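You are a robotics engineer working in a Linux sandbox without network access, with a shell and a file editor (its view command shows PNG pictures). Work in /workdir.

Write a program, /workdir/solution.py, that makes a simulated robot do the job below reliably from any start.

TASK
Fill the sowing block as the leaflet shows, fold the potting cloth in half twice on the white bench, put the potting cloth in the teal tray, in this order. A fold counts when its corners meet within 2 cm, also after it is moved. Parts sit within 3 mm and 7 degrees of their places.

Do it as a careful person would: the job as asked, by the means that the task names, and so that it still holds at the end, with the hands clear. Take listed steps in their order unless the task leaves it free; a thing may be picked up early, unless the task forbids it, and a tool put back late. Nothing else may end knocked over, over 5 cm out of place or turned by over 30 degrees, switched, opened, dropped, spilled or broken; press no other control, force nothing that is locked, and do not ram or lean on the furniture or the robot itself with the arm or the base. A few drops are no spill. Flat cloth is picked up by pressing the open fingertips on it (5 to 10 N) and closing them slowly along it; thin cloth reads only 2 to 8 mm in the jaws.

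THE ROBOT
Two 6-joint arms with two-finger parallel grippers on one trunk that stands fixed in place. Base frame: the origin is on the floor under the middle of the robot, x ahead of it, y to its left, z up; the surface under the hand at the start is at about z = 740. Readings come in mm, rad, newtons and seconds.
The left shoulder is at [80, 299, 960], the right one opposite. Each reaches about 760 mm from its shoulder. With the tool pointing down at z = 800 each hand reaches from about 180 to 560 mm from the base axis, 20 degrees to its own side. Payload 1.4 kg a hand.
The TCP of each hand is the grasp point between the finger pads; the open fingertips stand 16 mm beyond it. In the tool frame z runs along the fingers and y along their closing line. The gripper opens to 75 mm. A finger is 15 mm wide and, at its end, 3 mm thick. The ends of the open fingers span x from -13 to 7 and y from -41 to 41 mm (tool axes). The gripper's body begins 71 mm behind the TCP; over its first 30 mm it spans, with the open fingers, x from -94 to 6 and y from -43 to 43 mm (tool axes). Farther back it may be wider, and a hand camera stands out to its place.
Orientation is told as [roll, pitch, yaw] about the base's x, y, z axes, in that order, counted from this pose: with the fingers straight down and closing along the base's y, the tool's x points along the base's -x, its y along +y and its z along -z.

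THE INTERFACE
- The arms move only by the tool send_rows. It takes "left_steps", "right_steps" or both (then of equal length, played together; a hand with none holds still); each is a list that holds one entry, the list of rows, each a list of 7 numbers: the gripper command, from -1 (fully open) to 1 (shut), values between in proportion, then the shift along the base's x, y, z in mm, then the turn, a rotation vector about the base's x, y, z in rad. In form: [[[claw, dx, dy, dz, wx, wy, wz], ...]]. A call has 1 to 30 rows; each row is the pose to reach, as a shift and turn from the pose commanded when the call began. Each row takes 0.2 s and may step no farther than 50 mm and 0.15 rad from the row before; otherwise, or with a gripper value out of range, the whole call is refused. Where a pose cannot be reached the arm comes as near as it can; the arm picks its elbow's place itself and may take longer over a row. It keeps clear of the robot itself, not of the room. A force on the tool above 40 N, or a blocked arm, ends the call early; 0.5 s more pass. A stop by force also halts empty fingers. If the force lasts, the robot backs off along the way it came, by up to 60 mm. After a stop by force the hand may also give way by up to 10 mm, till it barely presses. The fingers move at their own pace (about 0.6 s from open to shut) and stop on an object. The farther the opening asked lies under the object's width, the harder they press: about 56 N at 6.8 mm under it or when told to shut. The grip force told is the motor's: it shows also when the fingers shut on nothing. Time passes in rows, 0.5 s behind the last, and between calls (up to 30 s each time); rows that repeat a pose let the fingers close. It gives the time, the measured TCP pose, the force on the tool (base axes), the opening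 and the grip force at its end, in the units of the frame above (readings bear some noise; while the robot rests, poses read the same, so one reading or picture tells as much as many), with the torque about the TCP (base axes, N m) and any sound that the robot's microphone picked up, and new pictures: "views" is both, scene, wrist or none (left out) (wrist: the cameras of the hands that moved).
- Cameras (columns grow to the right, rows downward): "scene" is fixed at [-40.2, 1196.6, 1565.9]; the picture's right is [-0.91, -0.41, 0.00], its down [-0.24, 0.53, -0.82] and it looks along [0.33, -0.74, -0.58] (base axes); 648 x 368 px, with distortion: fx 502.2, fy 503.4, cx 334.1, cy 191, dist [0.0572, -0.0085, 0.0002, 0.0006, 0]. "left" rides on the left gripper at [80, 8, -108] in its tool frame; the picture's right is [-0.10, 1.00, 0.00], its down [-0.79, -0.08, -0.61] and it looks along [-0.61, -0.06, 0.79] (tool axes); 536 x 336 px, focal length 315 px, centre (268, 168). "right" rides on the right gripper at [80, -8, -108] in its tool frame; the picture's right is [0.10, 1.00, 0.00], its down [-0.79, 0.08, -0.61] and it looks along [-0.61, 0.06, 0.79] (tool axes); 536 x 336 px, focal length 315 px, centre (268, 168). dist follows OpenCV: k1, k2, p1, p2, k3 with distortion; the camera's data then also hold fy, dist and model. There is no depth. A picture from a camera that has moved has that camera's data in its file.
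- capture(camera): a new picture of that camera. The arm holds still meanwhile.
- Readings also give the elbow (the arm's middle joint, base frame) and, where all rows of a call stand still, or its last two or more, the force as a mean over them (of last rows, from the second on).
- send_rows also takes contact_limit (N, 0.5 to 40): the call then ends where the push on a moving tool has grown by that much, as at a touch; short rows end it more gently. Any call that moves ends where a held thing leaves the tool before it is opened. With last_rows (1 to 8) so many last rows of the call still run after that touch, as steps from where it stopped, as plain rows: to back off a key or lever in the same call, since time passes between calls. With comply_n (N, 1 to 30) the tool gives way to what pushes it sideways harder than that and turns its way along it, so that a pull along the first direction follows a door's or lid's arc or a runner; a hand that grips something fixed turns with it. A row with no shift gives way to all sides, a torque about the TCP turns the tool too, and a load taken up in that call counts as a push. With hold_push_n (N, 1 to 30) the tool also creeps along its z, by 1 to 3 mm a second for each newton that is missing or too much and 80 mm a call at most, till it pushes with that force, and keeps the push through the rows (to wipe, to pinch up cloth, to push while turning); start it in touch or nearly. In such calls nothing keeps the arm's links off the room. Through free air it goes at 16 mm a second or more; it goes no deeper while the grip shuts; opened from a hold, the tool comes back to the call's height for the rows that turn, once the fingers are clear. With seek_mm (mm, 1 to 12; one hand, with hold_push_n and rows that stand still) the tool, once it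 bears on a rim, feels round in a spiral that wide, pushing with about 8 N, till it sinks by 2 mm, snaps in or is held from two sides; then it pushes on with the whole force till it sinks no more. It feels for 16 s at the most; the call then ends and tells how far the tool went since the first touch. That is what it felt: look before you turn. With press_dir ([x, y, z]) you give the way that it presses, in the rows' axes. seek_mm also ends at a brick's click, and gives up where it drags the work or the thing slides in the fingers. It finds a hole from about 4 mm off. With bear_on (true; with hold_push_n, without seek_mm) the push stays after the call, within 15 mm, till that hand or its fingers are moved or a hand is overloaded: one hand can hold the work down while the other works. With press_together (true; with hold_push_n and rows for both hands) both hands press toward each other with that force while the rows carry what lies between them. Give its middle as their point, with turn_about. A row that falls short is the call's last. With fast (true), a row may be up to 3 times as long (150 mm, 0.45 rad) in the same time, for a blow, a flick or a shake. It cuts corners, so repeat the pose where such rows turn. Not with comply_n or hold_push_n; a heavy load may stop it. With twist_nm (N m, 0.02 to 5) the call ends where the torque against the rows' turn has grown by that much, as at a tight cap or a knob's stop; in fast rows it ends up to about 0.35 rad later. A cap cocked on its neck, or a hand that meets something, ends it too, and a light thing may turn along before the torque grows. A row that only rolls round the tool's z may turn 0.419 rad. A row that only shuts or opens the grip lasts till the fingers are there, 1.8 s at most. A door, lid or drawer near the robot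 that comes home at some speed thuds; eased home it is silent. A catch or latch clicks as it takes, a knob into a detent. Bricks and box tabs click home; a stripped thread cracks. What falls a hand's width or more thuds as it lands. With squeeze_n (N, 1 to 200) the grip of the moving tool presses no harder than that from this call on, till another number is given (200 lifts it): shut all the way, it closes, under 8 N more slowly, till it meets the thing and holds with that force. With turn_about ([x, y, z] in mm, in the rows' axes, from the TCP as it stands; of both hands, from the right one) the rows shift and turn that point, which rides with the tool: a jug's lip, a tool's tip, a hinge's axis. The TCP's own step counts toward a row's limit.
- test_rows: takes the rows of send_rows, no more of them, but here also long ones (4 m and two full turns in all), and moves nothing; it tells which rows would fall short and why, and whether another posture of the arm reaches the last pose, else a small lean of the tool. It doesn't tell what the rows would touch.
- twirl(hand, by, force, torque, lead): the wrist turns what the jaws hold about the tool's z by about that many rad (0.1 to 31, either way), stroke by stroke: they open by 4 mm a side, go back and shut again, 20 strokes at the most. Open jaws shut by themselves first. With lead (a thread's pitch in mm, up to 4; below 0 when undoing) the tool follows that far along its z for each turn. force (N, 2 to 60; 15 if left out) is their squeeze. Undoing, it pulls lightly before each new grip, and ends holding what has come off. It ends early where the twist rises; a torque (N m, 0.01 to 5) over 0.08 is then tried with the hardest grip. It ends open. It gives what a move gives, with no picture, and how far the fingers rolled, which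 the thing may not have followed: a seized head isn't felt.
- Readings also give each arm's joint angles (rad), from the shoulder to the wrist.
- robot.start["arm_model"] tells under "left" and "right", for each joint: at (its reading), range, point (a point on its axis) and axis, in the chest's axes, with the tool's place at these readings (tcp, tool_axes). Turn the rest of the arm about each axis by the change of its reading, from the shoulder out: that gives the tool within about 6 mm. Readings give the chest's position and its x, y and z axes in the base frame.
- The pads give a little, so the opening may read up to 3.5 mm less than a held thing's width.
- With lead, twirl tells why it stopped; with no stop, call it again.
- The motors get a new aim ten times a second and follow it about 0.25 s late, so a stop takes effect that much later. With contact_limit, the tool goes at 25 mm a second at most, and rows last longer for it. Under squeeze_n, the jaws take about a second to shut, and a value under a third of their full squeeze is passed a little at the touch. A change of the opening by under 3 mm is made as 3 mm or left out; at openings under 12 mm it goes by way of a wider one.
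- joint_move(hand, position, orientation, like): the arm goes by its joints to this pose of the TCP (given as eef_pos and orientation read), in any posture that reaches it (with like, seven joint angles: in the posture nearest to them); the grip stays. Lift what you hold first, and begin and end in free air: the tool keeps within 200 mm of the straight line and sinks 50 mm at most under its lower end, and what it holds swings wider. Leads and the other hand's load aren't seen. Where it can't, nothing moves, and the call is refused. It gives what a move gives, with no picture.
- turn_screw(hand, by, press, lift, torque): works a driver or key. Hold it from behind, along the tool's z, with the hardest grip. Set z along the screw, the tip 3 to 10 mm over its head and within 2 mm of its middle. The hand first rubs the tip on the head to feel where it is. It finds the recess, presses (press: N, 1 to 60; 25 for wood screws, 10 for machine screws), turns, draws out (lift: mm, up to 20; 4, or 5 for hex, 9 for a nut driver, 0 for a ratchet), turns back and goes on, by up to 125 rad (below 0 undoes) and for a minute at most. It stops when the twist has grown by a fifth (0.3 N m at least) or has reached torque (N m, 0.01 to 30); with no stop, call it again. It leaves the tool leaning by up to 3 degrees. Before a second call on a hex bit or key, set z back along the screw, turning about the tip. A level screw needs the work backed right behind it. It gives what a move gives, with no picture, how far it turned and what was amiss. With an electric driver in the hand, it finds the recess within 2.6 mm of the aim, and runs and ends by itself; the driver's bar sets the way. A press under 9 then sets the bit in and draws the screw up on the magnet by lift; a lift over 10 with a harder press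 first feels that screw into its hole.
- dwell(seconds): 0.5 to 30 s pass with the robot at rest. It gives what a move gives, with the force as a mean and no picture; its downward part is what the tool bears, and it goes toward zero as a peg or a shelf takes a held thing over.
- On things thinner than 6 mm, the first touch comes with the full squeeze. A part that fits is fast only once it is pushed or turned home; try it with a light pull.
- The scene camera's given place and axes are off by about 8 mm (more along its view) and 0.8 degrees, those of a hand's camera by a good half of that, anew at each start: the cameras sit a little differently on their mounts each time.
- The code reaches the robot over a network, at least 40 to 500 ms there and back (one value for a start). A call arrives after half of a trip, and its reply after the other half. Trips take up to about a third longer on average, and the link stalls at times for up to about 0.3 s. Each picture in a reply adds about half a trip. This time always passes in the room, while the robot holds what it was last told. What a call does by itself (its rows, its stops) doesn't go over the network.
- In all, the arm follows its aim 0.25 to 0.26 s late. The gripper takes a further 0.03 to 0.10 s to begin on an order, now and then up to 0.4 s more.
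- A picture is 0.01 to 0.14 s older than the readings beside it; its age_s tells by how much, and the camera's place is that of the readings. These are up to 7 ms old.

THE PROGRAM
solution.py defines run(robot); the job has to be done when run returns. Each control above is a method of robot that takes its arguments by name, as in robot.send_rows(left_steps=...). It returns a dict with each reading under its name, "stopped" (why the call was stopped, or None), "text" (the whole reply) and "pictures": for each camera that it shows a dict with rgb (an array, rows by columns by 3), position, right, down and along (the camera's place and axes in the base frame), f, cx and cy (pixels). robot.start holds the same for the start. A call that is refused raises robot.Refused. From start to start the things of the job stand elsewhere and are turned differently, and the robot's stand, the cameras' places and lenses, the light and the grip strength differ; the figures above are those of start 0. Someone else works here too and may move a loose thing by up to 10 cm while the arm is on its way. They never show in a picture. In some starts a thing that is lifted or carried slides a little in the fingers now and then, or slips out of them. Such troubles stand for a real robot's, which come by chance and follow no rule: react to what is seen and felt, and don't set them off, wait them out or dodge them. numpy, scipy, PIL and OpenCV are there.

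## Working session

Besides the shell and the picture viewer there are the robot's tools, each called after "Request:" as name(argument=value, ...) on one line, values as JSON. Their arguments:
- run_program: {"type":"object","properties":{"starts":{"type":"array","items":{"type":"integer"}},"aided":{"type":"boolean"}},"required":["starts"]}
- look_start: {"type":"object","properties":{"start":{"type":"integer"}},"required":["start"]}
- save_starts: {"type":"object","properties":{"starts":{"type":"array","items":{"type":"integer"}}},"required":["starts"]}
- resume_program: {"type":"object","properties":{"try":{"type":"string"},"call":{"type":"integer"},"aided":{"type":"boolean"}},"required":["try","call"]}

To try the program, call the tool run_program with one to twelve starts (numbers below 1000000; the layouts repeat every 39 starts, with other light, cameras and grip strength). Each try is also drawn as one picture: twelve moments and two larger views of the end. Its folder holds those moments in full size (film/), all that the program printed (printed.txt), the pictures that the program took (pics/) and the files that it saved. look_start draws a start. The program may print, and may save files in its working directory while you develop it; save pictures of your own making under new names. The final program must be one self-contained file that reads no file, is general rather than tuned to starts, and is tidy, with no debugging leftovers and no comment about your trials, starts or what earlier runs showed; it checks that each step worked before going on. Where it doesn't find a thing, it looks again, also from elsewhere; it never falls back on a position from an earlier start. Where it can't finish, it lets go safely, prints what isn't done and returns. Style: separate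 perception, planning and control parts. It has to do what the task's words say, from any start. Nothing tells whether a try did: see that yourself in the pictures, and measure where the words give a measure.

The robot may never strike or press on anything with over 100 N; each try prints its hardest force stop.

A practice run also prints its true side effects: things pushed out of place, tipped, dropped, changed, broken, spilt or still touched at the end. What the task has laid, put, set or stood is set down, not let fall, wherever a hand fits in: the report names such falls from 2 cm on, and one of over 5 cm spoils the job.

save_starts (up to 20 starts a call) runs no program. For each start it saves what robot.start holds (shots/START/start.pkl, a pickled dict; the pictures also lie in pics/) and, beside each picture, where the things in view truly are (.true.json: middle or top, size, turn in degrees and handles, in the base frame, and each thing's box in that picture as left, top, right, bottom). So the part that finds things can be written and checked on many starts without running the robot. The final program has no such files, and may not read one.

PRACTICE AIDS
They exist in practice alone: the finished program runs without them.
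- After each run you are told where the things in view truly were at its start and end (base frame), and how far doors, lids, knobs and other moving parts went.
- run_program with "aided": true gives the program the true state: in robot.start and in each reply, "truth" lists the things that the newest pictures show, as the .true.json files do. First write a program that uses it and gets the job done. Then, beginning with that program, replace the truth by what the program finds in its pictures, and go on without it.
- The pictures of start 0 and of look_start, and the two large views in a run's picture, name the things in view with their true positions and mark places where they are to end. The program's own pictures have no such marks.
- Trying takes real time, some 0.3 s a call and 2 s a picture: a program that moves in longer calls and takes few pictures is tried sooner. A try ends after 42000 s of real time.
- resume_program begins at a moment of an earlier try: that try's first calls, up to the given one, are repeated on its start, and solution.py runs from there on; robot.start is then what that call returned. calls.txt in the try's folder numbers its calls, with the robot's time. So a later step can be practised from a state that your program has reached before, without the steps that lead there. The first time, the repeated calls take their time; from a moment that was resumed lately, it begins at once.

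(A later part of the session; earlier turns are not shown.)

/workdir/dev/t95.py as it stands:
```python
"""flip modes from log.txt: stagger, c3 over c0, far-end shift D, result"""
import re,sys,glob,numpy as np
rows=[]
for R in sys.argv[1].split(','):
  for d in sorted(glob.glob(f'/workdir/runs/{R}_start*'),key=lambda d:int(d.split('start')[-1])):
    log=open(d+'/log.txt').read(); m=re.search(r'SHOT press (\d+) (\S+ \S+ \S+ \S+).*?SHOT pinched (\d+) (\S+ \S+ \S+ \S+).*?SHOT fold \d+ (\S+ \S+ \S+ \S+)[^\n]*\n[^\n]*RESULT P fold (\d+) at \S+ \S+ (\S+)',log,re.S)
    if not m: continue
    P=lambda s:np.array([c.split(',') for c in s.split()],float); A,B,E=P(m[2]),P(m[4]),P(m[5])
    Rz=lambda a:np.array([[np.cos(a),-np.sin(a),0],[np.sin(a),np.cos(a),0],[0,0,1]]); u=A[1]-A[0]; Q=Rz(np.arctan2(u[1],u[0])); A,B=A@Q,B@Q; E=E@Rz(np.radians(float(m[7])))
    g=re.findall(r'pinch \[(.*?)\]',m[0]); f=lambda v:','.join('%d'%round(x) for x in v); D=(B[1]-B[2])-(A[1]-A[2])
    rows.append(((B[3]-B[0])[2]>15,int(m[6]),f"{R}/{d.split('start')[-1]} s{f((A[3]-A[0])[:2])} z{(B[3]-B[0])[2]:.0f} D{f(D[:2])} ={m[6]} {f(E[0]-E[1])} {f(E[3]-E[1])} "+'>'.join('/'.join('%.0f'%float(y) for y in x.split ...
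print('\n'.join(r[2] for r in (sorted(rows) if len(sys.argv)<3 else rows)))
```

Request:
run_program(starts=[273,274,279,288,291,301,293,278,280,283,287,282], aided=true)

```text
start 273: the program ran to its end; ended at 2425 s after 1021 calls; force stops 0; side effects: none; picture: runs/117_start273/film.png
truly, at the start (base frame, mm): sowing block middle [530.0, 283.0, 754.0], turned -99.0 degrees; red seed tube middle [191.0, 462.0, 769.0], turned -167.0 degrees; yellow seed tube middle [397.0, 317.0, 769.0], turned -154.0 degrees; blue seed tube middle [355.0, 449.0, 769.0], turned -170.0 degrees; green seed tube middle [283.0, 448.0, 769.0], turned 57.0 degrees; purple seed tube middle [215.0, 168.0, 769.0], turned -139.0 degrees; soil tamper middle [362.0, 390.0, 775.0], turned -76.0 degrees; dust blower middle [307.0, 318.0, 782.0], turned -17.0 degrees; leaf brush middle [243.0, 263.0, 781.0], turned 118.0 degrees; dropper bottle middle [183.0, 348.0, 780.0], turned -24.0 degrees; seedling dibber middle [330.0, 560.0, 784.0], turned -169.0 degrees; potting cloth middle [420.0, -24.0, 741.0], its own corners [[226.0, 123.0, 742.0], [262.0, -198.0, 741.0], [603.0, -166.0, 741.0], [563.0, 148.0, 756.0]], 100% lying open; white bench top [498.0, 0.0, 740.0], turned -90.0 degrees; teal tray top [461.0, -373.0, 744.0], turned -58.0 degrees
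truly, at the end (base frame, mm): sowing block middle [530.0, 283.0, 754.0], turned -99.0 degrees; red seed tube middle [191.0, 462.0, 769.0], turned -167.0 degrees; yellow seed tube middle [569.0, 330.0, 779.0], turned -103.0 degrees; blue seed tube middle [560.0, 279.0, 779.0], turned 131.0 degrees; green seed tube middle [283.0, 448.0, 769.0], turned 57.0 degrees; purple seed tube middle [215.0, 168.0, 769.0], turned -139.0 degrees; soil tamper middle [362.0, 390.0, 775.0], turned -76.0 degrees; dust blower middle [307.0, 318.0, 782.0], turned -17.0 degrees; leaf brush middle [243.0, 263.0, 781.0], turned 118.0 degrees; dropper bottle middle [183.0, 348.0, 780.0], turned -24.0 degrees; seedling dibber middle [330.0, 560.0, 784.0], turned -169.0 degrees; potting cloth middle [420.0, -24.0, 741.0], its own corners [[226.0, 123.0, 742.0], [262.0, -198.0, 741.0], [603.0, -166.0, 741.0], [563.0, 148.0, 756.0]], 100% lying open; white bench top [498.0, 0.0, 740.0], turned -90.0 degrees; teal tray top [461.0, -373.0, 744.0], turned -58.0 degrees; teal tray middle [461.0, -373.0, 752.0], turned -58.0 degrees
Stopped: the red seed tube is not where it was. Not done: fill the sowing block; fold the cloth in half; fold it in half again; put the cloth in the teal tray.

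start 274: the program ran to its end; ended at 1223 s after 719 calls; force stops 0; side effects: none; picture: runs/117_start274/film.png
truly, at the start (base frame, mm): sowing block middle [525.0, 223.0, 754.0], turned -90.0 degrees; red seed tube middle [415.0, 220.0, 769.0], turned -65.0 degrees; yellow seed tube middle [254.0, 227.0, 769.0], turned -5.0 degrees; blue seed tube middle [231.0, 294.0, 769.0], turned 167.0 degrees; green seed tube middle [429.0, 382.0, 769.0], turned -169.0 degrees; purple seed tube middle [333.0, 245.0, 769.0], turned -13.0 degrees; soil tamper middle [321.0, 419.0, 775.0], turned 12.0 degrees; dust blower middle [385.0, 315.0, 782.0], turned -13.0 degrees; leaf brush middle [545.0, 436.0, 781.0], turned 126.0 degrees; dropper bottle middle [351.0, 147.0, 780.0], turned 141.0 degrees; seedling dibber middle [301.0, 297.0, 784.0], turned -159.0 degrees; potting cloth middle [402.0, -83.0, 741.0], its own corners [[241.0, 99.0, 742.0], [214.0, -223.0, 741.0], [556.0, -257.0, 741.0], [582.0, 65.0, 741.0]], 100% lying open; white bench top [548.0, -50.0, 740.0], turned -90.0 degrees
truly, at the end (base frame, mm): sowing block middle [525.0, 223.0, 754.0], turned -90.0 degrees; red seed tube middle [555.0, 325.0, 779.0], turned 10.0 degrees; yellow seed tube middle [556.0, 274.0, 779.0], turned 122.0 degrees; blue seed tube middle [556.0, 222.0, 779.0], turned -120.0 degrees; green seed tube middle [556.0, 171.0, 779.0], turned 104.0 degrees; purple seed tube middle [557.0, 121.0, 779.0], turned -11.0 degrees; soil tamper middle [496.0, 325.0, 785.0], turned 21.0 degrees; dust blower middle [496.0, 274.0, 792.0], turned -19.0 degrees; leaf brush middle [496.0, 223.0, 791.0], turned 39.0 degrees; dropper bottle middle [496.0,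 170.0, 790.0], turned 82.0 degrees; seedling dibber middle [495.0, 121.0, 794.0], turned 140.0 degrees; potting cloth middle [495.0, -464.0, 749.0], its own corners [[389.0, -442.0, 757.0], [407.0, -404.0, 745.0], [394.0, -416.0, 745.0], [395.0, -410.0, 757.0]], 28% lying open; white bench top [548.0, -50.0, 740.0], turned -90.0 degrees; teal tray top [492.0, -460.0, 744.0], turned -71.0 degrees; teal tray middle [492.0, -460.0, 752.0], turned -71.0 degrees
Done: the block is filled, and the cloth lies in the tray, folded twice.

start 279: the program ran to its end; ended at 1192 s after 692 calls; force stops 0; side effects: none; picture: runs/117_start279/film.png
truly, at the start (base frame, mm): sowing block middle [507.0, 291.0, 754.0], turned 82.0 degrees; red seed tube middle [374.0, 280.0, 769.0], turned -150.0 degrees; yellow seed tube middle [202.0, 419.0, 769.0], turned -90.0 degrees; blue seed tube middle [238.0, 252.0, 769.0], turned 122.0 degrees; green seed tube middle [447.0, 540.0, 769.0], turned 35.0 degrees; purple seed tube middle [292.0, 488.0, 769.0], turned -60.0 degrees; soil tamper middle [458.0, 467.0, 775.0], turned 24.0 degrees; dust blower middle [205.0, 484.0, 782.0], turned 3.0 degrees; leaf brush middle [390.0, 346.0, 781.0], turned -120.0 degrees; dropper bottle middle [319.0, 289.0, 780.0], turned 119.0 degrees; seedling dibber middle [331.0, 183.0, 784.0], turned -120.0 degrees; potting cloth middle [368.0, -44.0, 741.0], its own corners [[191.0, 123.0, 742.0], [193.0, -200.0, 741.0], [536.0, -204.0, 741.0], [534.0, 119.0, 741.0]], 100% lying open; white bench top [498.0, 0.0, 740.0], turned -90.0 degrees; teal tray top [467.0, -382.0, 744.0], turned -116.0 degrees
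truly, at the end (base frame, mm): sowing block middle [507.0, 291.0, 754.0], turned 82.0 degrees; red seed tube middle [463.0, 195.0, 779.0], turned 158.0 degrees; yellow seed tube middle [470.0, 244.0, 779.0], turned -158.0 degrees; blue seed tube middle [478.0, 295.0, 779.0], turned 167.0 degrees; green seed tube middle [485.0, 346.0, 779.0], turned 80.0 degrees; purple seed tube middle [492.0, 396.0, 779.0], turned -88.0 degrees; soil tamper middle [522.0, 185.0, 785.0], turned -46.0 degrees; dust blower middle [530.0, 235.0, 792.0], turned -16.0 degrees; leaf brush middle [537.0, 286.0, 791.0], turned -59.0 degrees; dropper bottle middle [545.0, 336.0, 790.0], turned 96.0 degrees; seedling dibber middle [550.0, 388.0, 794.0], turned -87.0 degrees; potting cloth middle [466.0, -380.0, 749.0], its own corners [[406.0, -294.0, 758.0], [423.0, -277.0, 745.0], [421.0, -274.0, 747.0], [421.0, -281.0, 757.0]], 28% lying open; white bench top [498.0, 0.0, 740.0], turned -90.0 degrees; teal tray top [467.0, -382.0, 744.0], turned -116.0 degrees; teal tray middle [467.0, -382.0, 752.0], turned -116.0 degrees
Done: the block is filled, and the cloth lies in the tray, folded twice.

start 288: the program ran to its end; ended at 1789 s after 937 calls; force stops 0; side effects: none; picture: runs/117_start288/film.png
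truly, at the start (base frame, mm): sowing block middle [513.0, 250.0, 754.0], turned -90.0 degrees; red seed tube middle [448.0, 517.0, 769.0], turned -33.0 degrees; yellow seed tube middle [391.0, 391.0, 769.0], turned -57.0 degrees; blue seed tube middle [617.0, 228.0, 769.0], turned -140.0 degrees; green seed tube middle [418.0, 140.0, 769.0], turned -138.0 degrees; purple seed tube middle [312.0, 221.0, 769.0], turned 81.0 degrees; soil tamper middle [410.0, 314.0, 775.0], turned 74.0 degrees; dust blower middle [255.0, 264.0, 782.0], turned 180.0 degrees; leaf brush middle [313.0, 337.0, 781.0], turned 169.0 degrees; dropper bottle middle [365.0, 124.0, 780.0], turned -154.0 degrees; seedling dibber middle [234.0, 210.0, 784.0], turned 19.0 degrees; potting cloth middle [479.0, -70.0, 741.0], its own corners [[302.0, 97.0, 742.0], [305.0, -227.0, 741.0], [648.0, -230.0, 741.0], [645.0, 94.0, 741.0]], 100% lying open; white bench top [548.0, -50.0, 740.0], turned -90.0 degrees; sowing leaflet middle [757.0, 329.0, 873.0], turned -90.0 degrees
truly, at the end (base frame, mm): sowing block middle [513.0, 250.0, 754.0], turned -90.0 degrees; green seed tube middle [544.0, 198.0, 779.0], turned 175.0 degrees; purple seed tube middle [544.0, 147.0, 779.0], turned 82.0 degrees; leaf brush middle [483.0, 250.0, 791.0], turned 75.0 degrees; dropper bottle middle [483.0, 198.0, 790.0], turned 152.0 degrees; seedling dibber middle [483.0, 148.0, 794.0], turned 86.0 degrees; potting cloth middle [606.0, -140.0, 745.0], its own corners [[537.0, -57.0, 754.0], [541.0, -50.0, 741.0], [537.0, -48.0, 743.0], [547.0, -55.0, 753.0]], 27% lying open; white bench top [548.0, -50.0, 740.0], turned -90.0 degrees; teal tray top [489.0, -421.0, 744.0], turned -123.0 degrees; teal tray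 middle [489.0, -421.0, 752.0], turned -123.0 degrees; black point tile middle [251.0, 856.0, 766.0], turned -90.0 degrees
Stopped: the cloth does not get into the tray. Not done: put the cloth in the teal tray.

start 291: the program ran to its end; ended at 1251 s after 682 calls; force stops 0; side effects: none; picture: runs/117_start291/film.png
truly, at the start (base frame, mm): sowing block middle [513.0, 250.0, 754.0], turned -90.0 degrees; red seed tube middle [353.0, 147.0, 769.0], turned -18.0 degrees; yellow seed tube middle [602.0, 287.0, 769.0], turned -15.0 degrees; blue seed tube middle [416.0, 215.0, 769.0], turned 100.0 degrees; green seed tube middle [319.0, 269.0, 769.0], turned -84.0 degrees; purple seed tube middle [530.0, 444.0, 769.0], turned 99.0 degrees; soil tamper middle [295.0, 418.0, 775.0], turned 34.0 degrees; dust blower middle [258.0, 311.0, 782.0], turned -8.0 degrees; leaf brush middle [334.0, 345.0, 781.0], turned 71.0 degrees; dropper bottle middle [402.0, 302.0, 780.0], turned 41.0 degrees; seedling dibber middle [299.0, 122.0, 784.0], turned -12.0 degrees; potting cloth middle [418.0, -92.0, 741.0], its own corners [[237.0, 71.0, 742.0], [248.0, -253.0, 741.0], [590.0, -248.0, 741.0], [580.0, 76.0, 741.0]], 100% lying open; white bench top [548.0, -50.0, 740.0], turned -90.0 degrees; sowing leaflet middle [744.0, 192.0, 873.0], turned -92.0 degrees
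truly, at the end (base frame, mm): blue seed tube middle [544.0, 250.0, 779.0], turned 107.0 degrees; potting cloth middle [430.0, -443.0, 748.0], its own corners [[362.0, -363.0, 757.0], [382.0, -342.0, 745.0], [381.0, -341.0, 747.0], [385.0, -345.0, 757.0]], 28% lying open; white bench top [548.0, -50.0, 740.0], turned -90.0 degrees; teal tray top [428.0, -447.0, 744.0], turned -105.0 degrees; teal tray middle [428.0, -447.0, 752.0], turned -105.0 degrees
Done: the block is filled, and the cloth lies in the tray, folded twice.

start 301: the program ran to its end; ended at 1106 s after 650 calls; force stops 0; side effects: none; picture: runs/117_start301/film.png
truly, at the start (base frame, mm): sowing block middle [558.0, 395.0, 754.0], turned -99.0 degrees; red seed tube middle [422.0, 480.0, 769.0], turned -165.0 degrees; yellow seed tube middle [397.0, 392.0, 769.0], turned -137.0 degrees; blue seed tube middle [281.0, 444.0, 769.0], turned 47.0 degrees; green seed tube middle [349.0, 450.0, 769.0], turned -18.0 degrees; purple seed tube middle [248.0, 369.0, 769.0], turned 97.0 degrees; soil tamper middle [422.0, 552.0, 775.0], turned -42.0 degrees; dust blower middle [350.0, 511.0, 782.0], turned -52.0 degrees; leaf brush middle [282.0, 235.0, 781.0], turned -146.0 degrees; dropper bottle middle [413.0, 306.0, 780.0], turned -49.0 degrees; seedling dibber middle [295.0, 314.0, 784.0], turned -9.0 degrees; potting cloth middle [457.0, 26.0, 741.0], its own corners [[272.0, 184.0, 742.0], [291.0, -139.0, 741.0], [633.0, -126.0, 741.0], [614.0, 197.0, 741.0]], 100% lying open; white bench top [548.0, 50.0, 740.0], turned -90.0 degrees; teal tray top [482.0, -310.0, 744.0], turned -113.0 degrees; teal tray middle [482.0, -310.0, 752.0], turned -113.0 degrees
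truly, at the end (base frame, mm): sowing block middle [558.0, 395.0, 754.0], turned -99.0 degrees; red seed tube middle [604.0, 492.0, 779.0], turned -152.0 degrees; yellow seed tube middle [596.0, 441.0, 779.0], turned -118.0 degrees; blue seed tube middle [588.0, 390.0, 779.0], turned -17.0 degrees; green seed tube middle [580.0, 339.0, 779.0], turned -41.0 degrees; purple seed tube middle [573.0, 290.0, 779.0], turned 15.0 degrees; soil tamper middle [544.0, 501.0, 785.0], turned -54.0 degrees; dust blower middle [536.0, 451.0, 792.0], turned -71.0 degrees; leaf brush middle [527.0, 399.0, 791.0], turned -28.0 degrees; dropper bottle middle [521.0, 350.0, 790.0], turned 16.0 degrees; seedling dibber middle [512.0, 299.0, 794.0], turned -22.0 degrees; potting cloth middle [473.0, -304.0, 749.0], its own corners [[421.0, -218.0, 758.0], [430.0, -196.0, 745.0], [431.0, -192.0, 747.0], [432.0, -209.0, 752.0]], 29% lying open; white bench top [548.0, 50.0, 740.0], turned -90.0 degrees; teal tray top [482.0, -310.0, 744.0], turned -113.0 degrees; teal tray middle [482.0, -310.0, 752.0], turned -113.0 degrees
Done: the block is filled, and the cloth lies in the tray, folded twice.

start 293: the program ran to its end; ended at 1331 s after 674 calls; force stops 0; side effects: none; picture: runs/117_start293/film.png
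truly, at the start (base frame, mm): sowing block middle [619.0, 312.0, 754.0], turned -78.0 degrees; red seed tube middle [405.0, 271.0, 769.0], turned 20.0 degrees; yellow seed tube middle [355.0, 178.0, 769.0], turned -127.0 degrees; blue seed tube middle [467.0, 542.0, 769.0], turned 150.0 degrees; green seed tube middle [284.0, 149.0, 769.0], turned -169.0 degrees; purple seed tube middle [311.0, 413.0, 769.0], turned 33.0 degrees; soil tamper middle [463.0, 188.0, 775.0], turned 32.0 degrees; dust blower middle [315.0, 354.0, 782.0], turned 109.0 degrees; leaf brush middle [493.0, 387.0, 781.0], turned 30.0 degrees; dropper bottle middle [475.0, 254.0, 780.0], turned -88.0 degrees; seedling dibber middle [342.0, 236.0, 784.0], turned -52.0 degrees; potting cloth middle [497.0, -42.0, 741.0], its own corners [[312.0, 116.0, 742.0], [331.0, -207.0, 741.0], [673.0, -194.0, 741.0], [654.0, 129.0, 741.0]], 100% lying open; white bench top [598.0, 0.0, 740.0], turned -90.0 degrees; teal tray top [442.0, -328.0, 744.0], turned -88.0 degrees; teal tray middle [442.0, -328.0, 752.0], turned -88.0 degrees
truly, at the end (base frame, mm): sowing block middle [619.0, 312.0, 754.0], turned -78.0 degrees; red seed tube middle [627.0, 417.0, 779.0], turned 37.0 degrees; yellow seed tube middle [638.0, 368.0, 779.0], turned -68.0 degrees; blue seed tube middle [649.0, 318.0, 779.0], turned 121.0 degrees; green seed tube middle [658.0, 269.0, 779.0], turned -99.0 degrees; purple seed tube middle [670.0, 217.0, 779.0], turned 50.0 degrees; soil tamper middle [567.0, 404.0, 785.0], turned 80.0 degrees; dust blower middle [579.0, 354.0, 792.0], turned 83.0 degrees; leaf brush middle [590.0, 306.0, 791.0], turned -31.0 degrees; dropper bottle middle [600.0, 256.0, 790.0], turned -137.0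 degrees; seedling dibber middle [610.0, 206.0, 794.0], turned -40.0 degrees; potting cloth middle [435.0, -332.0, 749.0], its own corners [[345.0, -265.0, 758.0], [351.0, -267.0, 745.0], [349.0, -263.0, 747.0], [353.0, -262.0, 757.0]], 26% lying open; white bench top [598.0, 0.0, 740.0], turned -90.0 degrees; teal tray top [442.0, -328.0, 744.0], turned -88.0 degrees; teal tray middle [442.0, -328.0, 752.0], turned -88.0 degrees
Done: the block is filled, and the cloth lies in the tray, folded twice.

start 278: the program ran to its end; ended at 1159 s after 724 calls; force stops 0; side effects: none; picture: runs/117_start278/film.png
truly, at the start (base frame, mm): sowing block middle [552.0, 247.0, 754.0], turned -92.0 degrees; red seed tube middle [434.0, 128.0, 769.0], turned 61.0 degrees; yellow seed tube middle [655.0, 185.0, 769.0], turned 112.0 degrees; blue seed tube middle [374.0, 401.0, 769.0], turned 175.0 degrees; green seed tube middle [414.0, 239.0, 769.0], turned 2.0 degrees; purple seed tube middle [431.0, 354.0, 769.0], turned 33.0 degrees; soil tamper middle [368.0, 122.0, 775.0], turned 123.0 degrees; dust blower middle [323.0, 227.0, 782.0], turned -148.0 degrees; leaf brush middle [313.0, 382.0, 781.0], turned 122.0 degrees; dropper bottle middle [304.0, 125.0, 780.0], turned -137.0 degrees; seedling dibber middle [524.0, 418.0, 784.0], turned -65.0 degrees; potting cloth middle [533.0, -92.0, 741.0], its own corners [[353.0, 71.0, 742.0], [362.0, -252.0, 741.0], [705.0, -248.0, 741.0], [695.0, 75.0, 741.0]], 100% lying open; white bench top [598.0, -50.0, 740.0], turned -90.0 degrees; teal tray top [561.0, -403.0, 744.0], turned -100.0 degrees
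truly, at the end (base frame, mm): sowing block middle [552.0, 247.0, 754.0], turned -92.0 degrees; red seed tube middle [587.0, 348.0, 779.0], turned 131.0 degrees; yellow seed tube middle [585.0, 297.0, 779.0], turned -178.0 degrees; blue seed tube middle [583.0, 245.0, 779.0], turned 152.0 degrees; green seed tube middle [581.0, 195.0, 779.0], turned 10.0 degrees; purple seed tube middle [579.0, 143.0, 779.0], turned 8.0 degrees; soil tamper middle [527.0, 350.0, 785.0], turned -171.0 degrees; dust blower middle [526.0, 300.0, 792.0], turned -133.0 degrees; leaf brush middle [523.0, 247.0, 791.0], turned 16.0 degrees; dropper bottle middle [521.0, 197.0, 790.0], turned 166.0 degrees; seedling dibber middle [518.0, 147.0, 794.0], turned -138.0 degrees; potting cloth middle [558.0, -403.0, 749.0], its own corners [[494.0, -314.0, 759.0], [493.0, -318.0, 745.0], [491.0, -313.0, 747.0], [499.0, -311.0, 759.0]], 26% lying open; white bench top [598.0, -50.0, 740.0], turned -90.0 degrees; teal tray top [561.0, -403.0, 744.0], turned -100.0 degrees; teal tray middle [561.0, -403.0, 752.0], turned -100.0 degrees
Done: the block is filled, and the cloth lies in the tray, folded twice.

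start 280: the program ran to its end; ended at 1091 s after 664 calls; force stops 0; side effects: none; picture: runs/117_start280/film.png
truly, at the start (base frame, mm): sowing block middle [617.0, 265.0, 754.0], turned -76.0 degrees; red seed tube middle [300.0, 316.0, 769.0], turned 81.0 degrees; yellow seed tube middle [475.0, 266.0, 769.0], turned 94.0 degrees; blue seed tube middle [442.0, 224.0, 769.0], turned -95.0 degrees; green seed tube middle [427.0, 299.0, 769.0], turned 68.0 degrees; purple seed tube middle [488.0, 97.0, 769.0], turned -180.0 degrees; soil tamper middle [314.0, 243.0, 775.0], turned -94.0 degrees; dust blower middle [444.0, 363.0, 782.0], turned 163.0 degrees; leaf brush middle [475.0, 55.0, 782.0], turned 112.0 degrees; dropper bottle middle [449.0, 424.0, 780.0], turned 45.0 degrees; seedling dibber middle [393.0, 209.0, 784.0], turned -109.0 degrees; potting cloth middle [532.0, -113.0, 741.0], its own corners [[361.0, 59.0, 742.0], [352.0, -264.0, 741.0], [694.0, -278.0, 741.0], [701.0, 45.0, 741.0]], 100% lying open; white bench top [598.0, -100.0, 740.0], turned -90.0 degrees; teal tray middle [419.0, -476.0, 752.0], turned -95.0 degrees
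truly, at the end (base frame, mm): sowing block middle [617.0, 265.0, 754.0], turned -76.0 degrees; red seed tube middle [623.0, 371.0, 779.0], turned 35.0 degrees; yellow seed tube middle [635.0, 322.0, 779.0], turned 102.0 degrees; green seed tube middle [659.0, 223.0, 779.0], turned 80.0 degrees; purple seed tube middle [672.0, 173.0, 779.0], turned -87.0 degrees; soil tamper middle [563.0, 357.0, 785.0], turned -43.0 degrees; dust blower middle [576.0, 307.0, 792.0], turned -144.0 degrees; leaf brush middle [589.0, 258.0, 791.0], turned 91.0 degrees; potting cloth middle [406.0, -467.0, 749.0], its own corners [[308.0, -412.0, 755.0], [333.0, -400.0, 745.0], [312.0, -412.0, 745.0], [316.0, -402.0, 752.0]], 28% lying open; teal tray top [419.0, -476.0, 744.0], turned -95.0 degrees; teal tray middle [419.0, -476.0, 752.0], turned -95.0 degrees
Done: the block is filled, and the cloth lies in the tray, folded twice.

start 283: the program ran to its end; ended at 1048 s after 662 calls; force stops 0; side effects: none; picture: runs/117_start283/film.png
truly, at the start (base frame, mm): sowing block middle [654.0, 307.0, 754.0], turned -89.0 degrees; red seed tube middle [458.0, 360.0, 769.0], turned -51.0 degrees; yellow seed tube middle [438.0, 460.0, 769.0], turned 93.0 degrees; blue seed tube middle [549.0, 376.0, 769.0], turned 30.0 degrees; green seed tube middle [401.0, 335.0, 769.0], turned 91.0 degrees; purple seed tube middle [388.0, 422.0, 769.0], turned -106.0 degrees; soil tamper middle [553.0, 217.0, 775.0], turned -178.0 degrees; dust blower middle [352.0, 210.0, 782.0], turned 31.0 degrees; leaf brush middle [555.0, 131.0, 781.0], turned 130.0 degrees; dropper bottle middle [345.0, 124.0, 780.0], turned -105.0 degrees; seedling dibber middle [463.0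, 202.0, 784.0], turned -110.0 degrees; potting cloth middle [584.0, -90.0, 741.0], its own corners [[400.0, 69.0, 742.0], [417.0, -254.0, 741.0], [760.0, -241.0, 741.0], [740.0, 78.0, 752.0]], 100% lying open; white bench top [648.0, -50.0, 740.0], turned -90.0 degrees; teal tray top [594.0, -419.0, 744.0], turned -84.0 degrees
truly, at the end (base frame, mm): sowing block middle [654.0, 307.0, 754.0], turned -89.0 degrees; red seed tube middle [682.0, 409.0, 779.0], turned -62.0 degrees; yellow seed tube middle [683.0, 358.0, 779.0], turned 68.0 degrees; blue seed tube middle [683.0, 307.0, 779.0], turned -9.0 degrees; green seed tube middle [684.0, 256.0, 779.0], turned 81.0 degrees; purple seed tube middle [685.0, 205.0, 779.0], turned -164.0 degrees; soil tamper middle [623.0, 408.0, 785.0], turned -158.0 degrees; dust blower middle [624.0, 357.0, 792.0], turned 54.0 degrees; leaf brush middle [624.0, 306.0, 791.0], turned 148.0 degrees; dropper bottle middle [626.0, 255.0, 790.0], turned -116.0 degrees; seedling dibber middle [625.0, 205.0, 794.0], turned -106.0 degrees; potting cloth middle [593.0, -418.0, 749.0], its own corners [[513.0, -349.0, 762.0], [516.0, -346.0, 745.0], [514.0, -339.0, 747.0], [515.0, -339.0, 754.0]], 26% lying open; white bench top [648.0, -50.0, 740.0], turned -90.0 degrees; teal tray top [594.0, -419.0, 744.0], turned -84.0 degrees; teal tray middle [594.0, -419.0, 752.0], turned -84.0 degrees
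Done: the block is filled, and the cloth lies in the tray, folded twice.

start 287: the program ran to its end; ended at 1351 s after 801 calls; force stops 0; side effects: none; picture: runs/117_start287/film.png
truly, at the start (base frame, mm): sowing block middle [530.0, 310.0, 754.0], turned 97.0 degrees; red seed tube middle [489.0, 527.0, 769.0], turned -122.0 degrees; yellow seed tube middle [354.0, 434.0, 769.0], turned -107.0 degrees; blue seed tube middle [308.0, 383.0, 769.0], turned 69.0 degrees; green seed tube middle [312.0, 177.0, 769.0], turned -6.0 degrees; purple seed tube middle [419.0, 351.0, 769.0], turned -129.0 degrees; soil tamper middle [253.0, 380.0, 775.0], turned 117.0 degrees; dust blower middle [331.0, 310.0, 782.0], turned -11.0 degrees; leaf brush middle [412.0, 170.0, 781.0], turned -116.0 degrees; dropper bottle middle [250.0, 442.0, 780.0], turned 120.0 degrees; seedling dibber middle [274.0, 267.0, 784.0], turned 10.0 degrees; potting cloth middle [418.0, -33.0, 741.0], its own corners [[242.0, 135.0, 742.0], [243.0, -189.0, 741.0], [586.0, -194.0, 741.0], [585.0, 130.0, 741.0]], 100% lying open; white bench top [548.0, 0.0, 740.0], turned -90.0 degrees; teal tray top [448.0, -399.0, 744.0], turned -76.0 degrees; sowing leaflet middle [745.0, 325.0, 873.0], turned -91.0 degrees
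truly, at the end (base frame, mm): sowing block middle [531.0, 310.0, 754.0], turned 97.0 degrees; red seed tube middle [513.0, 205.0, 779.0], turned 168.0 degrees; yellow seed tube middle [508.0, 256.0, 779.0], turned -176.0 degrees; blue seed tube middle [502.0, 307.0, 779.0], turned 32.0 degrees; green seed tube middle [496.0, 358.0, 779.0], turned -82.0 degrees; purple seed tube middle [489.0, 409.0, 779.0], turned -123.0 degrees; dust blower middle [567.0, 263.0, 792.0], turned -17.0 degrees; leaf brush middle [560.0, 315.0, 791.0], turned -164.0 degrees; dropper bottle middle [555.0, 364.0, 790.0], turned 11.0 degrees; seedling dibber middle [547.0, 415.0, 794.0], turned 82.0 degrees; potting cloth middle [456.0, -393.0, 750.0], its own corners [[357.0, -371.0, 756.0], [366.0, -313.0, 745.0], [365.0, -311.0, 747.0], [385.0, -321.0, 756.0]], 30% lying open; teal tray top [448.0, -399.0, 744.0], turned -76.0 degrees; teal tray middle [448.0, -399.0, 752.0], turned -76.0 degrees
Done: the block is filled, and the cloth lies in the tray, folded twice.

start 282: the program ran to its end; ended at 1206 s after 662 calls; force stops 0; side effects: none; picture: runs/117_start282/film.png
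truly, at the start (base frame, mm): sowing block middle [547.0, 344.0, 754.0], turned -95.0 degrees; red seed tube middle [270.0, 399.0, 769.0], turned 59.0 degrees; yellow seed tube middle [400.0, 237.0, 769.0], turned -167.0 degrees; blue seed tube middle [370.0, 554.0, 769.0], turned 72.0 degrees; green seed tube middle [442.0, 418.0, 769.0], turned 109.0 degrees; purple seed tube middle [268.0, 345.0, 769.0], turned 173.0 degrees; soil tamper middle [294.0, 558.0, 775.0], turned 22.0 degrees; dust blower middle [334.0, 437.0, 782.0], turned -42.0 degrees; leaf brush middle [276.0, 454.0, 781.0], turned 166.0 degrees; dropper bottle middle [314.0, 255.0, 780.0], turned -116.0 degrees; seedling dibber middle [226.0, 280.0, 784.0], turned 82.0 degrees; potting cloth middle [415.0, 16.0, 741.0], its own corners [[238.0, 183.0, 742.0], [241.0, -141.0, 741.0], [584.0, -144.0, 741.0], [581.0, 180.0, 741.0]], 100% lying open; white bench top [498.0, 50.0, 740.0], turned -90.0 degrees
truly, at the end (base frame, mm): sowing block middle [547.0, 344.0, 754.0], turned -95.0 degrees; red seed tube middle [585.0, 443.0, 779.0], turned 9.0 degrees; yellow seed tube middle [581.0, 393.0, 779.0], turned -116.0 degrees; blue seed tube middle [578.0, 342.0, 779.0], turned 38.0 degrees; soil tamper middle [525.0, 450.0, 785.0], turned 2.0 degrees; dust blower middle [521.0, 398.0, 792.0], turned -47.0 degrees; leaf brush middle [518.0, 347.0, 791.0], turned -143.0 degrees; potting cloth middle [481.0, -354.0, 749.0], its own corners [[407.0, -271.0, 759.0], [408.0, -276.0, 745.0], [406.0, -271.0, 747.0], [410.0, -270.0, 757.0]], 27% lying open; teal tray top [490.0, -358.0, 744.0], turned -101.0 degrees; teal tray middle [490.0, -358.0, 752.0], turned -101.0 degrees
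Done: the block is filled, and the cloth lies in the tray, folded twice.
```

```bash
cd /workdir/dev; python3 t95.py 117 x; python3 t74.py 117; python3 sp.py 117 fold,tray | cut -c1-170
```

```text
117/274 s6,-3 z6 D15,-12 =33 -21,21,15 -5,13,15 6/8
117/278 s4,-5 z3 D0,1 =22 -10,-3,19 -1,-5,17 4/3
117/279 s6,-2 z6 D-2,1 =17 -7,4,13 1,2,13 9/3
117/280 s5,-2 z5 D15,-19 =28 -11,23,12 -5,17,9 6/9
117/282 s5,-2 z4 D-1,-1 =14 1,-2,14 4,-3,12 4/6
117/283 s9,3 z19 D1,0 =22 -8,-1,18 4,0,9 10/3
117/287 s5,-3 z3 D-1,0 =21 -13,5,14 -5,-4,13 6/11
117/288 s4,-5 z4 D0,1 =18 -8,1,13 -4,-7,13 4/4
117/291 s5,-5 z5 D-1,1 =13 -3,2,12 0,-3,12 6/8
117/293 s5,-3 z6 D0,0 =14 3,1,14 4,-2,11 6/2
117/301 s8,-3 z18 D0,0 =21 -13,-4,12 -1,-8,7 10/6
117_start301  out  -5.4 in0 41.1,-16.3 in3 33.1,-13.1 dz  1.5 z03  -2| D   0,  0 z -18 9.6
117_start282  out  -5.9 in0 39.9,-15.2 in3 34.6,-13.0 dz  1.6 z03  -2| D  -1, -1 z  -4 4.1
117_start293  out  -6.9 in0 39.9,-18.9 in3 35.0,-15.9 dz  1.5 z03  -2| D   0,  0 z  -6 6.4
117_start283  out  -3.3 in0 44.0,-15.2 in3 35.4,-18.0 dz  1.6 z03  -3| D   1,  0 z -19 9.9
117_start279  out  -5.7 in0 41.7,-16.4 in3 36.2,-14.5 dz  1.5 z03  -2| D  -2,  1 z  -6 8.7
117_start288  out  -6.2 in0 40.9,-16.6 in3 36.5,-11.5 dz  1.6 z03  -2| D  -0,  1 z  -4 4.3
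117_start291  out  -4.3 in0 42.1,-16.8 in3 37.1,-11.7 dz  1.5 z03  -3| D  -1,  1 z  -5 6.4
117_start287  out  -5.2 in0 42.3,-18.8 in3 37.7,-15.5 dz  1.3 z03  -2| D  -1, -0 z  -3 6.2
117_start278  out  -4.9 in0 42.4,-15.7 in3 38.4,-10.7 dz  1.8 z03  -5| D   0,  1 z  -3 4.4
117_start280  out  -3.9 in0 43.7,-18.5 in3 38.6,-16.6 dz  1.6 z03  -2| D  15,-19 z  -5 6.1
117_start274  out  -2.9 in0 45.0,-17.6 in3 38.8,-14.2 dz  1.5 z03  -5| D  15,-12 z  -6 6.3
273  
274  g4.2/7.3 | fold 33/29 -11,5,15 4,-2,15 10,-16,0 | G2.4 | tray 44/42 -24,11,13 5,-2,14 8,-16,0
278  g4.1/3.3 | fold 22/14 -12,-8,17 -3,-10,15 -2,-5,-2 | G3.0 | tray 18/8 -3,-4,15 1,-8,15 -4,-3,-2
279  g7.9/2.8 | fold 17/12 -12,1,11 -5,-1,11 -6,-3,-2 | G2.9 | tray 26/24 -23,6,11 -6,-3,11 -2,-3,-2
280  g3.9/8.5 | fold 28/26 -2,0,12 3,-6,9 9,-23,0 | G1.4 | tray 29/27 -1,3,11 9,-5,8 10,-22,0
282  g3.7/4.8 | fold 14/5 -3,-4,12 0,-5,10 -4,-2,-2 | G2.4 | tray 16/5 0,-1,13 1,-4,10 -4,-2,-2
283  g9.6/3.4 | fold 22/15 -15,-3,16 -3,-2,7 -7,-2,-2 | G1.8 | tray 21/12 -12,1,17 0,0,7 -6,-1,-2
287  g4.0/10.6 | fold 21/17 -16,4,12 -8,-6,11 -3,-1,-2 | G1.9 | tray 61/61 -59,13,9 -14,-19,11 -2,-1,-2
288  g4.3/3.4 | fold 18/13 -11,-3,12 -6,-11,12 -2,-4,-1
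291  g4.2/7.7 | fold 13/6 -5,0,10 -2,-5,10 -2,-2,-2 | G2.6 | tray 31/29 -27,11,10 -4,-5,10 -1,-1,-2
293  g3.8/2.5 | fold 14/4 0,-1,12 1,-4,9 -3,-2,-2 | G3.2 | tray 15/8 -4,3,12 0,-4,10 -5,-2,-2
301  g9.6/4.3 | fold 21/18 -18,-4,10 -6,-9,5 -5,-1,-2 | G3.4 | tray 30/28 -28,-1,11 -15,-8,6 -4,-2,-2
```

```bash
cd /workdir/dev; grep -v "settle" ../runs/117_start273/log.txt | cut -c1-170 | sed -n '1,46p'; cat ../src/74_fill.py
```

```text
[4 9s] block 0.86 0 stay 0 misses [0.3]
[7 13s] block 0.83 0 stay 0 misses [1.6 1.5]
[10 19s] block 0.88 0 stay 0 misses [1.5 2.3 1.2]
[13 23s] block 0.93 0 stay 0 misses [1.4 2.5 1.1 0.5]
[16 28s] block 0.78 0 stay 0 misses [1.5 2.2 1.4 0.8 1.3]
[19 34s] block 0.8 0 stay 0 misses [1.4 2.3 1.6 1.  1.2 1.1]
[22 38s] block 0.75 0 stay 0 misses [1.6 2.4 1.6 1.1 1.3 1.1 1.1]
[26 50s] block 0.95 0 stay 0 misses [1.6 2.4 1.6 1.1 1.3 1.1 1.1 0.5]
[29 55s] block 0.89 0 stay 0 misses [1.6 2.4 1.6 1.1 1.3 1.1 1.1 0.8 0.6]
[32 58s] block 0.88 0 stay 0 misses [1.6 2.4 1.6 1.1 1.3 1.1 1.1 1.2 1.3 1.9]
[35 63s] block 0.88 0 stay 0 misses [1.6 2.4 1.6 1.1 1.3 1.1 1.1 1.2 1.4 2.  0.9]
[38 67s] block 0.88 0 stay 0 misses [1.6 2.4 1.6 1.1 1.3 1.1 1.1 1.2 1.5 1.8 0.8 0.7]
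[41 71s] block 0.92 0 stay 0 misses [1.6 2.4 1.6 1.1 1.3 1.1 1.1 1.  1.4 1.9 0.9 0.7 0.9]
[44 76s] block 0.88 0 stay 0 misses [1.6 2.4 1.6 1.1 1.3 1.1 1.1 1.1 1.7 1.8 0.8 0.6 1.  1.3]
[61 106s] found blue seed tube [354.66 447.32 740.28] [-0. -0.  1.] [(0.2, 585.0, 275.0, 1), (0.15, 355.0, 427.0, 1)] 0.53
[61 106s] found yellow seed tube [396.79 315.79 740.38] [-0. -0.  1.] [(0.23, 326.0, 589.0, 1), (0.21, 589.0, 325.0, 1)] 0.6
[61 106s] found red seed tube [188.48 459.96 740.58] [0. 0. 1.] [(0.22, 168.0, 467.0, 1), (0.19, 691.0, 209.0, 1)] 0.47
[61 106s] found purple seed tube [214.91 166.21 740.47] [0. 0. 1.] [(0.21, 219.0, 145.0, 1), (0.21, 212.0, 187.0, 1)] 0.66
[61 106s] found green seed tube [281.67 445.43 740.44] [0.01 0.01 1.  ] [(0.2, 580.0, 220.0, 1), (0.19, 704.0, 314.0, 1)] 0.51
[61 106s] found dust blower [305.59 316.68 740.29] [-0. -0.  1.] [(0.33, 184.0, 348.0, 1), (0.2, 529.0, 131.0, 1)] 0.71
[61 106s] found soil tamper [361.41 389.7  740.49] [0. 0. 1.] [(0.32, 656.0, 214.0, 1), (0.27, 702.0, 328.0, 1)] 0.65
[61 106s] found seedling dibber [327.58 559.19 740.03] [ 0.   -0.01  1.  ] [(0.31, 190.0, 351.0, 1), (0.29, 166.0, 324.0, 1)] 0.68
[61 106s] found leaf brush [242.35 261.76 740.31] [-0.01  0.    1.  ] [(0.3, 170.0, 332.0, 1), (0.29, 650.0, 214.0, 1)] 0.6
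[61 106s] found dropper bottle [182.17 347.12 740.32] [0. 0. 1.] [(0.4, 640.0, 218.0, 1), (0.39, 638.0, 86.0, 1)] 0.64
[76 155s] found blue seed tube [354.69 447.93 740.6 ] [-0.  0.  1.] [(0.2, 585.0, 275.0, 1), (0.15, 753.0, 678.0, 1)] 0.57
[76 155s] found red seed tube [189.41 461.38 740.69] [ 0.   -0.01  1.  ] [(0.17, 698.0, 217.0, 1), (0.17, 603.0, 375.0, 1)] 0.61
[76 155s] found green seed tube [281.86 447.01 740.94] [ 0.   -0.01  1.  ] [(0.19, 580.0, 221.0, 1), (0.19, 704.0, 314.0, 1)] 0.59
[77 155s] take blue seed tube [354.52 448.09 790.6 ] yaw 57 slant 15 room 23 gap 42.4
[80 168s]   refit blue seed tube [ 0.3   1.29 -0.06  0.53 -0.59  0.  ] 0.63 0.69 120
[83 172s]   refit blue seed tube [ 0.04 -0.14 -0.22  0.13 -0.24  0.  ] 0.64 0.68 114
[85 176s]   gap 23.4 held [12.28  0.   46.94]
[88 180s]   held [-0.49 -0.14  0.25  0.12 -0.   -0.03] 0.68 23.4
[89 180s] put blue seed tube True [560.24 278.13 798.64] yaw -3 slant 15 room 20
[92 184s]   held [ 0.46  0.05 -0.91  0.06  0.01 -0.02] 0.82 23.4
[92 184s]   block [-1.39 -0.53 -0.04 -0.05 -0.03 -0.11] 0.89 519
[96 190s]   held [ 0.62  0.02 -1.15  0.04  0.01 -0.01] 0.81 23.4
[96 190s]   block [ 0.71  0.09 -0.33  0.02 -0.02 -0.  ] 0.89 303
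[98 193s]   down 6 0 [-0.64 -0.04  0.32] [-0.3 -0.4 -0.3]
[99 195s]   down -3 0.0 [-0.4   0.43  3.63] [0.  0.8 1.5]
[103 198s]   refit blue seed tube [-0.06  0.34  0.18  0.26  0.58 -0.  ] 0.52 0.56 82
[105 202s] take yellow seed tube [396.57 315.65 790.38] yaw 3 slant 20 room 35 gap 42.4
[108 206s]   refit yellow seed tube [-0.18  0.33  0.09 -0.08 -0.28 -0.  ] 0.73 0.75 117
[112 212s]   refit yellow seed tube [-0.48  0.14  0.15  0.22 -0.47 -0.  ] 0.7 0.7 115
[114 216s]   gap 23.4 held [16.34  0.   45.99]
[117 220s]   held [-1.06  0.06  1.03 -0.06  0.01  0.02] 0.75 23.4
[118 220s] put yellow seed tube True [567.16 328.07 799.4 ] yaw 53 slant 21 room 20


class Filling:
    """Puts the parts into the block with the left hand."""

    SQUEEZE = 35.0
    AIMS = (0.0, 2.5, -2.5)

    def __init__(self, workplace):
        self.workplace, self.body, self.arm = workplace, workplace.body, workplace.left
        self.part = self.gripped = self.held = self.aside_from = None
        self.misses, self.shunned = 0, []

    def router(self, part, *ignored):
        return Router(self.arm.rig, self.workplace.obstacles(part, *ignored), part, self.shunned)

    def allows(self, way):
        return self.body.allows(self.arm, way.poses[::-1])

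    def plan_take(self, part):
        """The part to take and the way to it: the wanted one, or else a neighbour that stands in the way."""
        places = self.workplace.places
        if part not in places:
            raise Failure(f"the {part.name} was not found")
        self.aside_from = None
        for way in filter(self.allows, self.router(part).takes(places[part])):
            return part, way
        self.aside_from = places[part][:3, 3]
        near = sorted(set(places) - {part}, key=lambda other: np.linalg.norm(places[other][:3, 3] - self.aside_from))[:3]
        for others in (*itertools.combinations(near, 1), *itertools.combinations(near, 2), near):
            if any(filter(self.allows, self.router(part, *others).takes(places[part]))):
                for other in others:
                    for way in filter(self.allows, self.router(other).takes(places[other], self.aside_from)):
                        return other, way
        self.workplace.refuted[part].append(places[part])
        raise Failure(f"the hand cannot get at the {part.name}")

    def look_at(self, points, way):
        """A picture of the points from the top of a way, or from near it."""
        arm = self.arm
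        gap = arm.gap if arm.load else way.gap
        joints = self.workplace.lookouts[arm].near(points, gap, arm.rig.joints_for(way.poses[-1]), arm.load)
        return self.workplace.look_from(arm, joints, gap)

    def descend(self, poses):
        self.body.travel(self.arm, self.arm.rig.joints_for(poses[-1]))
        self.body.follow(self.arm, poses[-2::-1], 14.0, rest=1)

    def withdraw(self, poses):
        """Go up a way from the present height on."""
        above = poses[poses[:, 2, 3] > self.arm.pose[2, 3] + 2]
        if len(above):
            self.body.follow(self.arm, above, 14.0, rest=1)

    def note_hold(self, part, held):
        self.part, self.held = part, held
        self.arm.load = [part.hull(held)] if part else []

    def take(self, part, way):
        body, arm, workplace = self.body, self.arm, self.workplace
        planned = workplace.places[part]
        say('take',part.name,way.poses[0][:3,3],'yaw',round(heading(-way.poses[0][:3,0])/DEG),'slant',round(way.slant/DEG),'room',round(way.room),'gap',way.gap)  # DEV

        def poses_after(view):
            workplace.places[part] = workplace.refit_part(part, view)
            return shifted(way.poses, apply(workplace.places[part], part.grip * UP) - apply(planned, part.grip * UP))

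        self.shunned.append(way.poses[0])
        poses = poses_after(self.look_at(part.hull(planned), way))
        try:
            self.descend(poses[3:])
            poses = poses_after(body.look(arm))
            body.follow(arm, poses[2::-1], 10.0, rest=1)
            body.settle(arm, poses[0], [0, 0, 0], 1.8, 3.0)
            gap = body.grip(arm, 0.0, self.SQUEEZE)
            if abs(gap - jaw_gap(part, part.grip) + 2) > 6:
                body.grip(arm, way.gap)
                workplace.refuted[part].append(planned)
                raise Failure(f"the fingers missed the {part.name}")
            self.gripped = centred(np.linalg.inv(arm.pose) @ workplace.places.pop(part), part.grip)
            say('  gap',gap,'held',self.gripped[:3,3])  # DEV
            self.note_hold(part, self.gripped)
            self.shunned.pop()
        finally:
            self.withdraw(poses)

    def check_hold(self, view):
        """Update how the part lies in the fingers; raises if it has left them. A black foot cannot be told from a hole behind it."""
        part = self.part
        if view.gap < 8:
            self.note_hold(None, None)
            raise Failure(f"the {part.name} slipped out of the fingers")
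        holes = [apply(self.workplace.block, mouth) for mouth in Block.mouths()]
        usable = view.free_of(holes if "black" in part.materials else [])
        self.note_hold(part, fit_held(view, usable, part, self.gripped, self.misses > 1))
        change = twist_between(self.gripped, self.held)
        if np.linalg.norm(change[:3]) > 3.5 or abs(change[4]) > 4 * DEG:
            self.gripped = self.held
        view.load = self.arm.load

    def put(self):
        body, arm, workplace, part = self.body, self.arm, self.workplace, self.part
        self.check_hold(body.look(arm))
        router = self.router(part)
        place, way = next((put for put in router.puts(self.held, self.aside_from) if self.allows(put[1])), (None, None))
        if way is None:
            raise Failure(f"there is no place for the {part.name}")
        in_hole = place is router.seat
        say('put',part.name,in_hole,way.poses[0][:3,3],'yaw',round(heading(-way.poses[0][:3,0])/DEG),'slant',round(way.slant/DEG),'room',round(way.room))  # DEV
        aim = self.AIMS[self.misses % len(self.AIMS)] * unit(way.poses[0, :3, 0] * [1, 1, 0])

        def poses_after(view):
            self.check_hold(view)
            goal = shifted(seat_of(workplace.refit_block(view), part), aim) if in_hole else place
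            return shifted(placing(way.poses[0], self.held, goal), way.poses[:, :3, 3] - way.poses[0, :3, 3])

        sought = apply(workplace.block, np.r_[Block.HOLES, Block.CORNERS]) if in_hole else part.hull(place)
        self.shunned.append(way.poses[0])
        poses = poses_after(self.look_at(sought, way))
        try:
            self.descend(poses[2:])
            poses = poses_after(body.look(arm))
            self.lower(poses, in_hole)
            body.grip(arm, way.gap)
            self.note_hold(None, None)
            self.misses = 0
            if in_hole:
                workplace.seated.append(part)
            else:
                workplace.places[part] = place
            self.withdraw(poses[:3])
            workplace.refit_part(part, body.look(arm))
            self.shunned.pop()
        finally:
            self.withdraw(poses)

    def lower(self, poses, in_hole):
        """Set the held part down the last stretch of a way; raises if it stays on the hole's rim."""
        body, arm, foot = self.body, self.arm, self.held[:3, 3]

        def sinks(height, radius=0.0):
            goal = shifted(poses[0], height * UP)
            ring = shifted(goal, about(2, np.arange(9 if radius else 0) * np.pi / 4) @ [radius, 0, 0])
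            body.follow(arm, [*ring, goal], 4.0, rest=1, touching=True)
            say('  down',height,radius,apply(arm.pose, foot) - apply(goal, foot),arm.force)  # DEV
            return apply(arm.pose, foot)[2] - apply(goal, foot)[2] < 8.5

        if in_hole:
            body.settle(arm, shifted(poses[2], -2 * UP), foot, 0.8, 4.0)
        entered = not in_hole or any(sinks(6, radius) for radius in (0, 2.5, 5))
        if not (entered and sinks(-3)) and in_hole:
            self.misses += 1
            raise Failure(f"the {self.part.name} does not go into its hole")

    def review(self):
        """Find anew where everything is."""
        views = self.workplace.check_seated()
        self.workplace.look_for_parts(views, fallen=True, held=self.part)

    def back_off(self):
        """Stand a part that is still held on a free spot of the bench."""
        body, arm = self.body, self.arm
        if self.part is None:
            return
        try:
            self.aside_from = self.workplace.block[:3, 3]
            self.put()
        except Failure:
            if self.part is not None:
                spot = free_spots(self.workplace.obstacles(), arm.rig)[0][:3, 3]
                tool = tool_pose(spot, heading(spot - arm.kinematics.base))
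                low = shifted(tool, (BENCH - min(apply(tool, arm.load[0])[:, 2].min(), BENCH - Hand.TIP)) * UP)
                self.descend([low, shifted(low, 115 * UP)])
                body.grip(arm, Hand.OPEN)
                self.note_hold(None, None)
                self.withdraw(shifted(low, [115 * UP]))

    def run(self):
        """Seat the parts in the leaflet's order, and go over them again at the end."""
        workplace, troubles = self.workplace, 0
        workplace.look_for_parts(workplace.survey())
        for _ in range(40):
            wanted = [part for part in PARTS if part not in workplace.seated]
            if not wanted:
                self.review()
                if len(workplace.seated) == len(PARTS):
                    return
                continue
            try:
                misses = self.misses
                if self.part is None:
                    self.take(*self.plan_take(wanted[0]))
                self.put()
            except Failure as trouble:
                say('TROUBLE',trouble)  # DEV
                troubles += 1
                if troubles > 12:
                    raise
                if self.misses == misses:
                    self.review()
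        raise Failure("the block does not get full")
```

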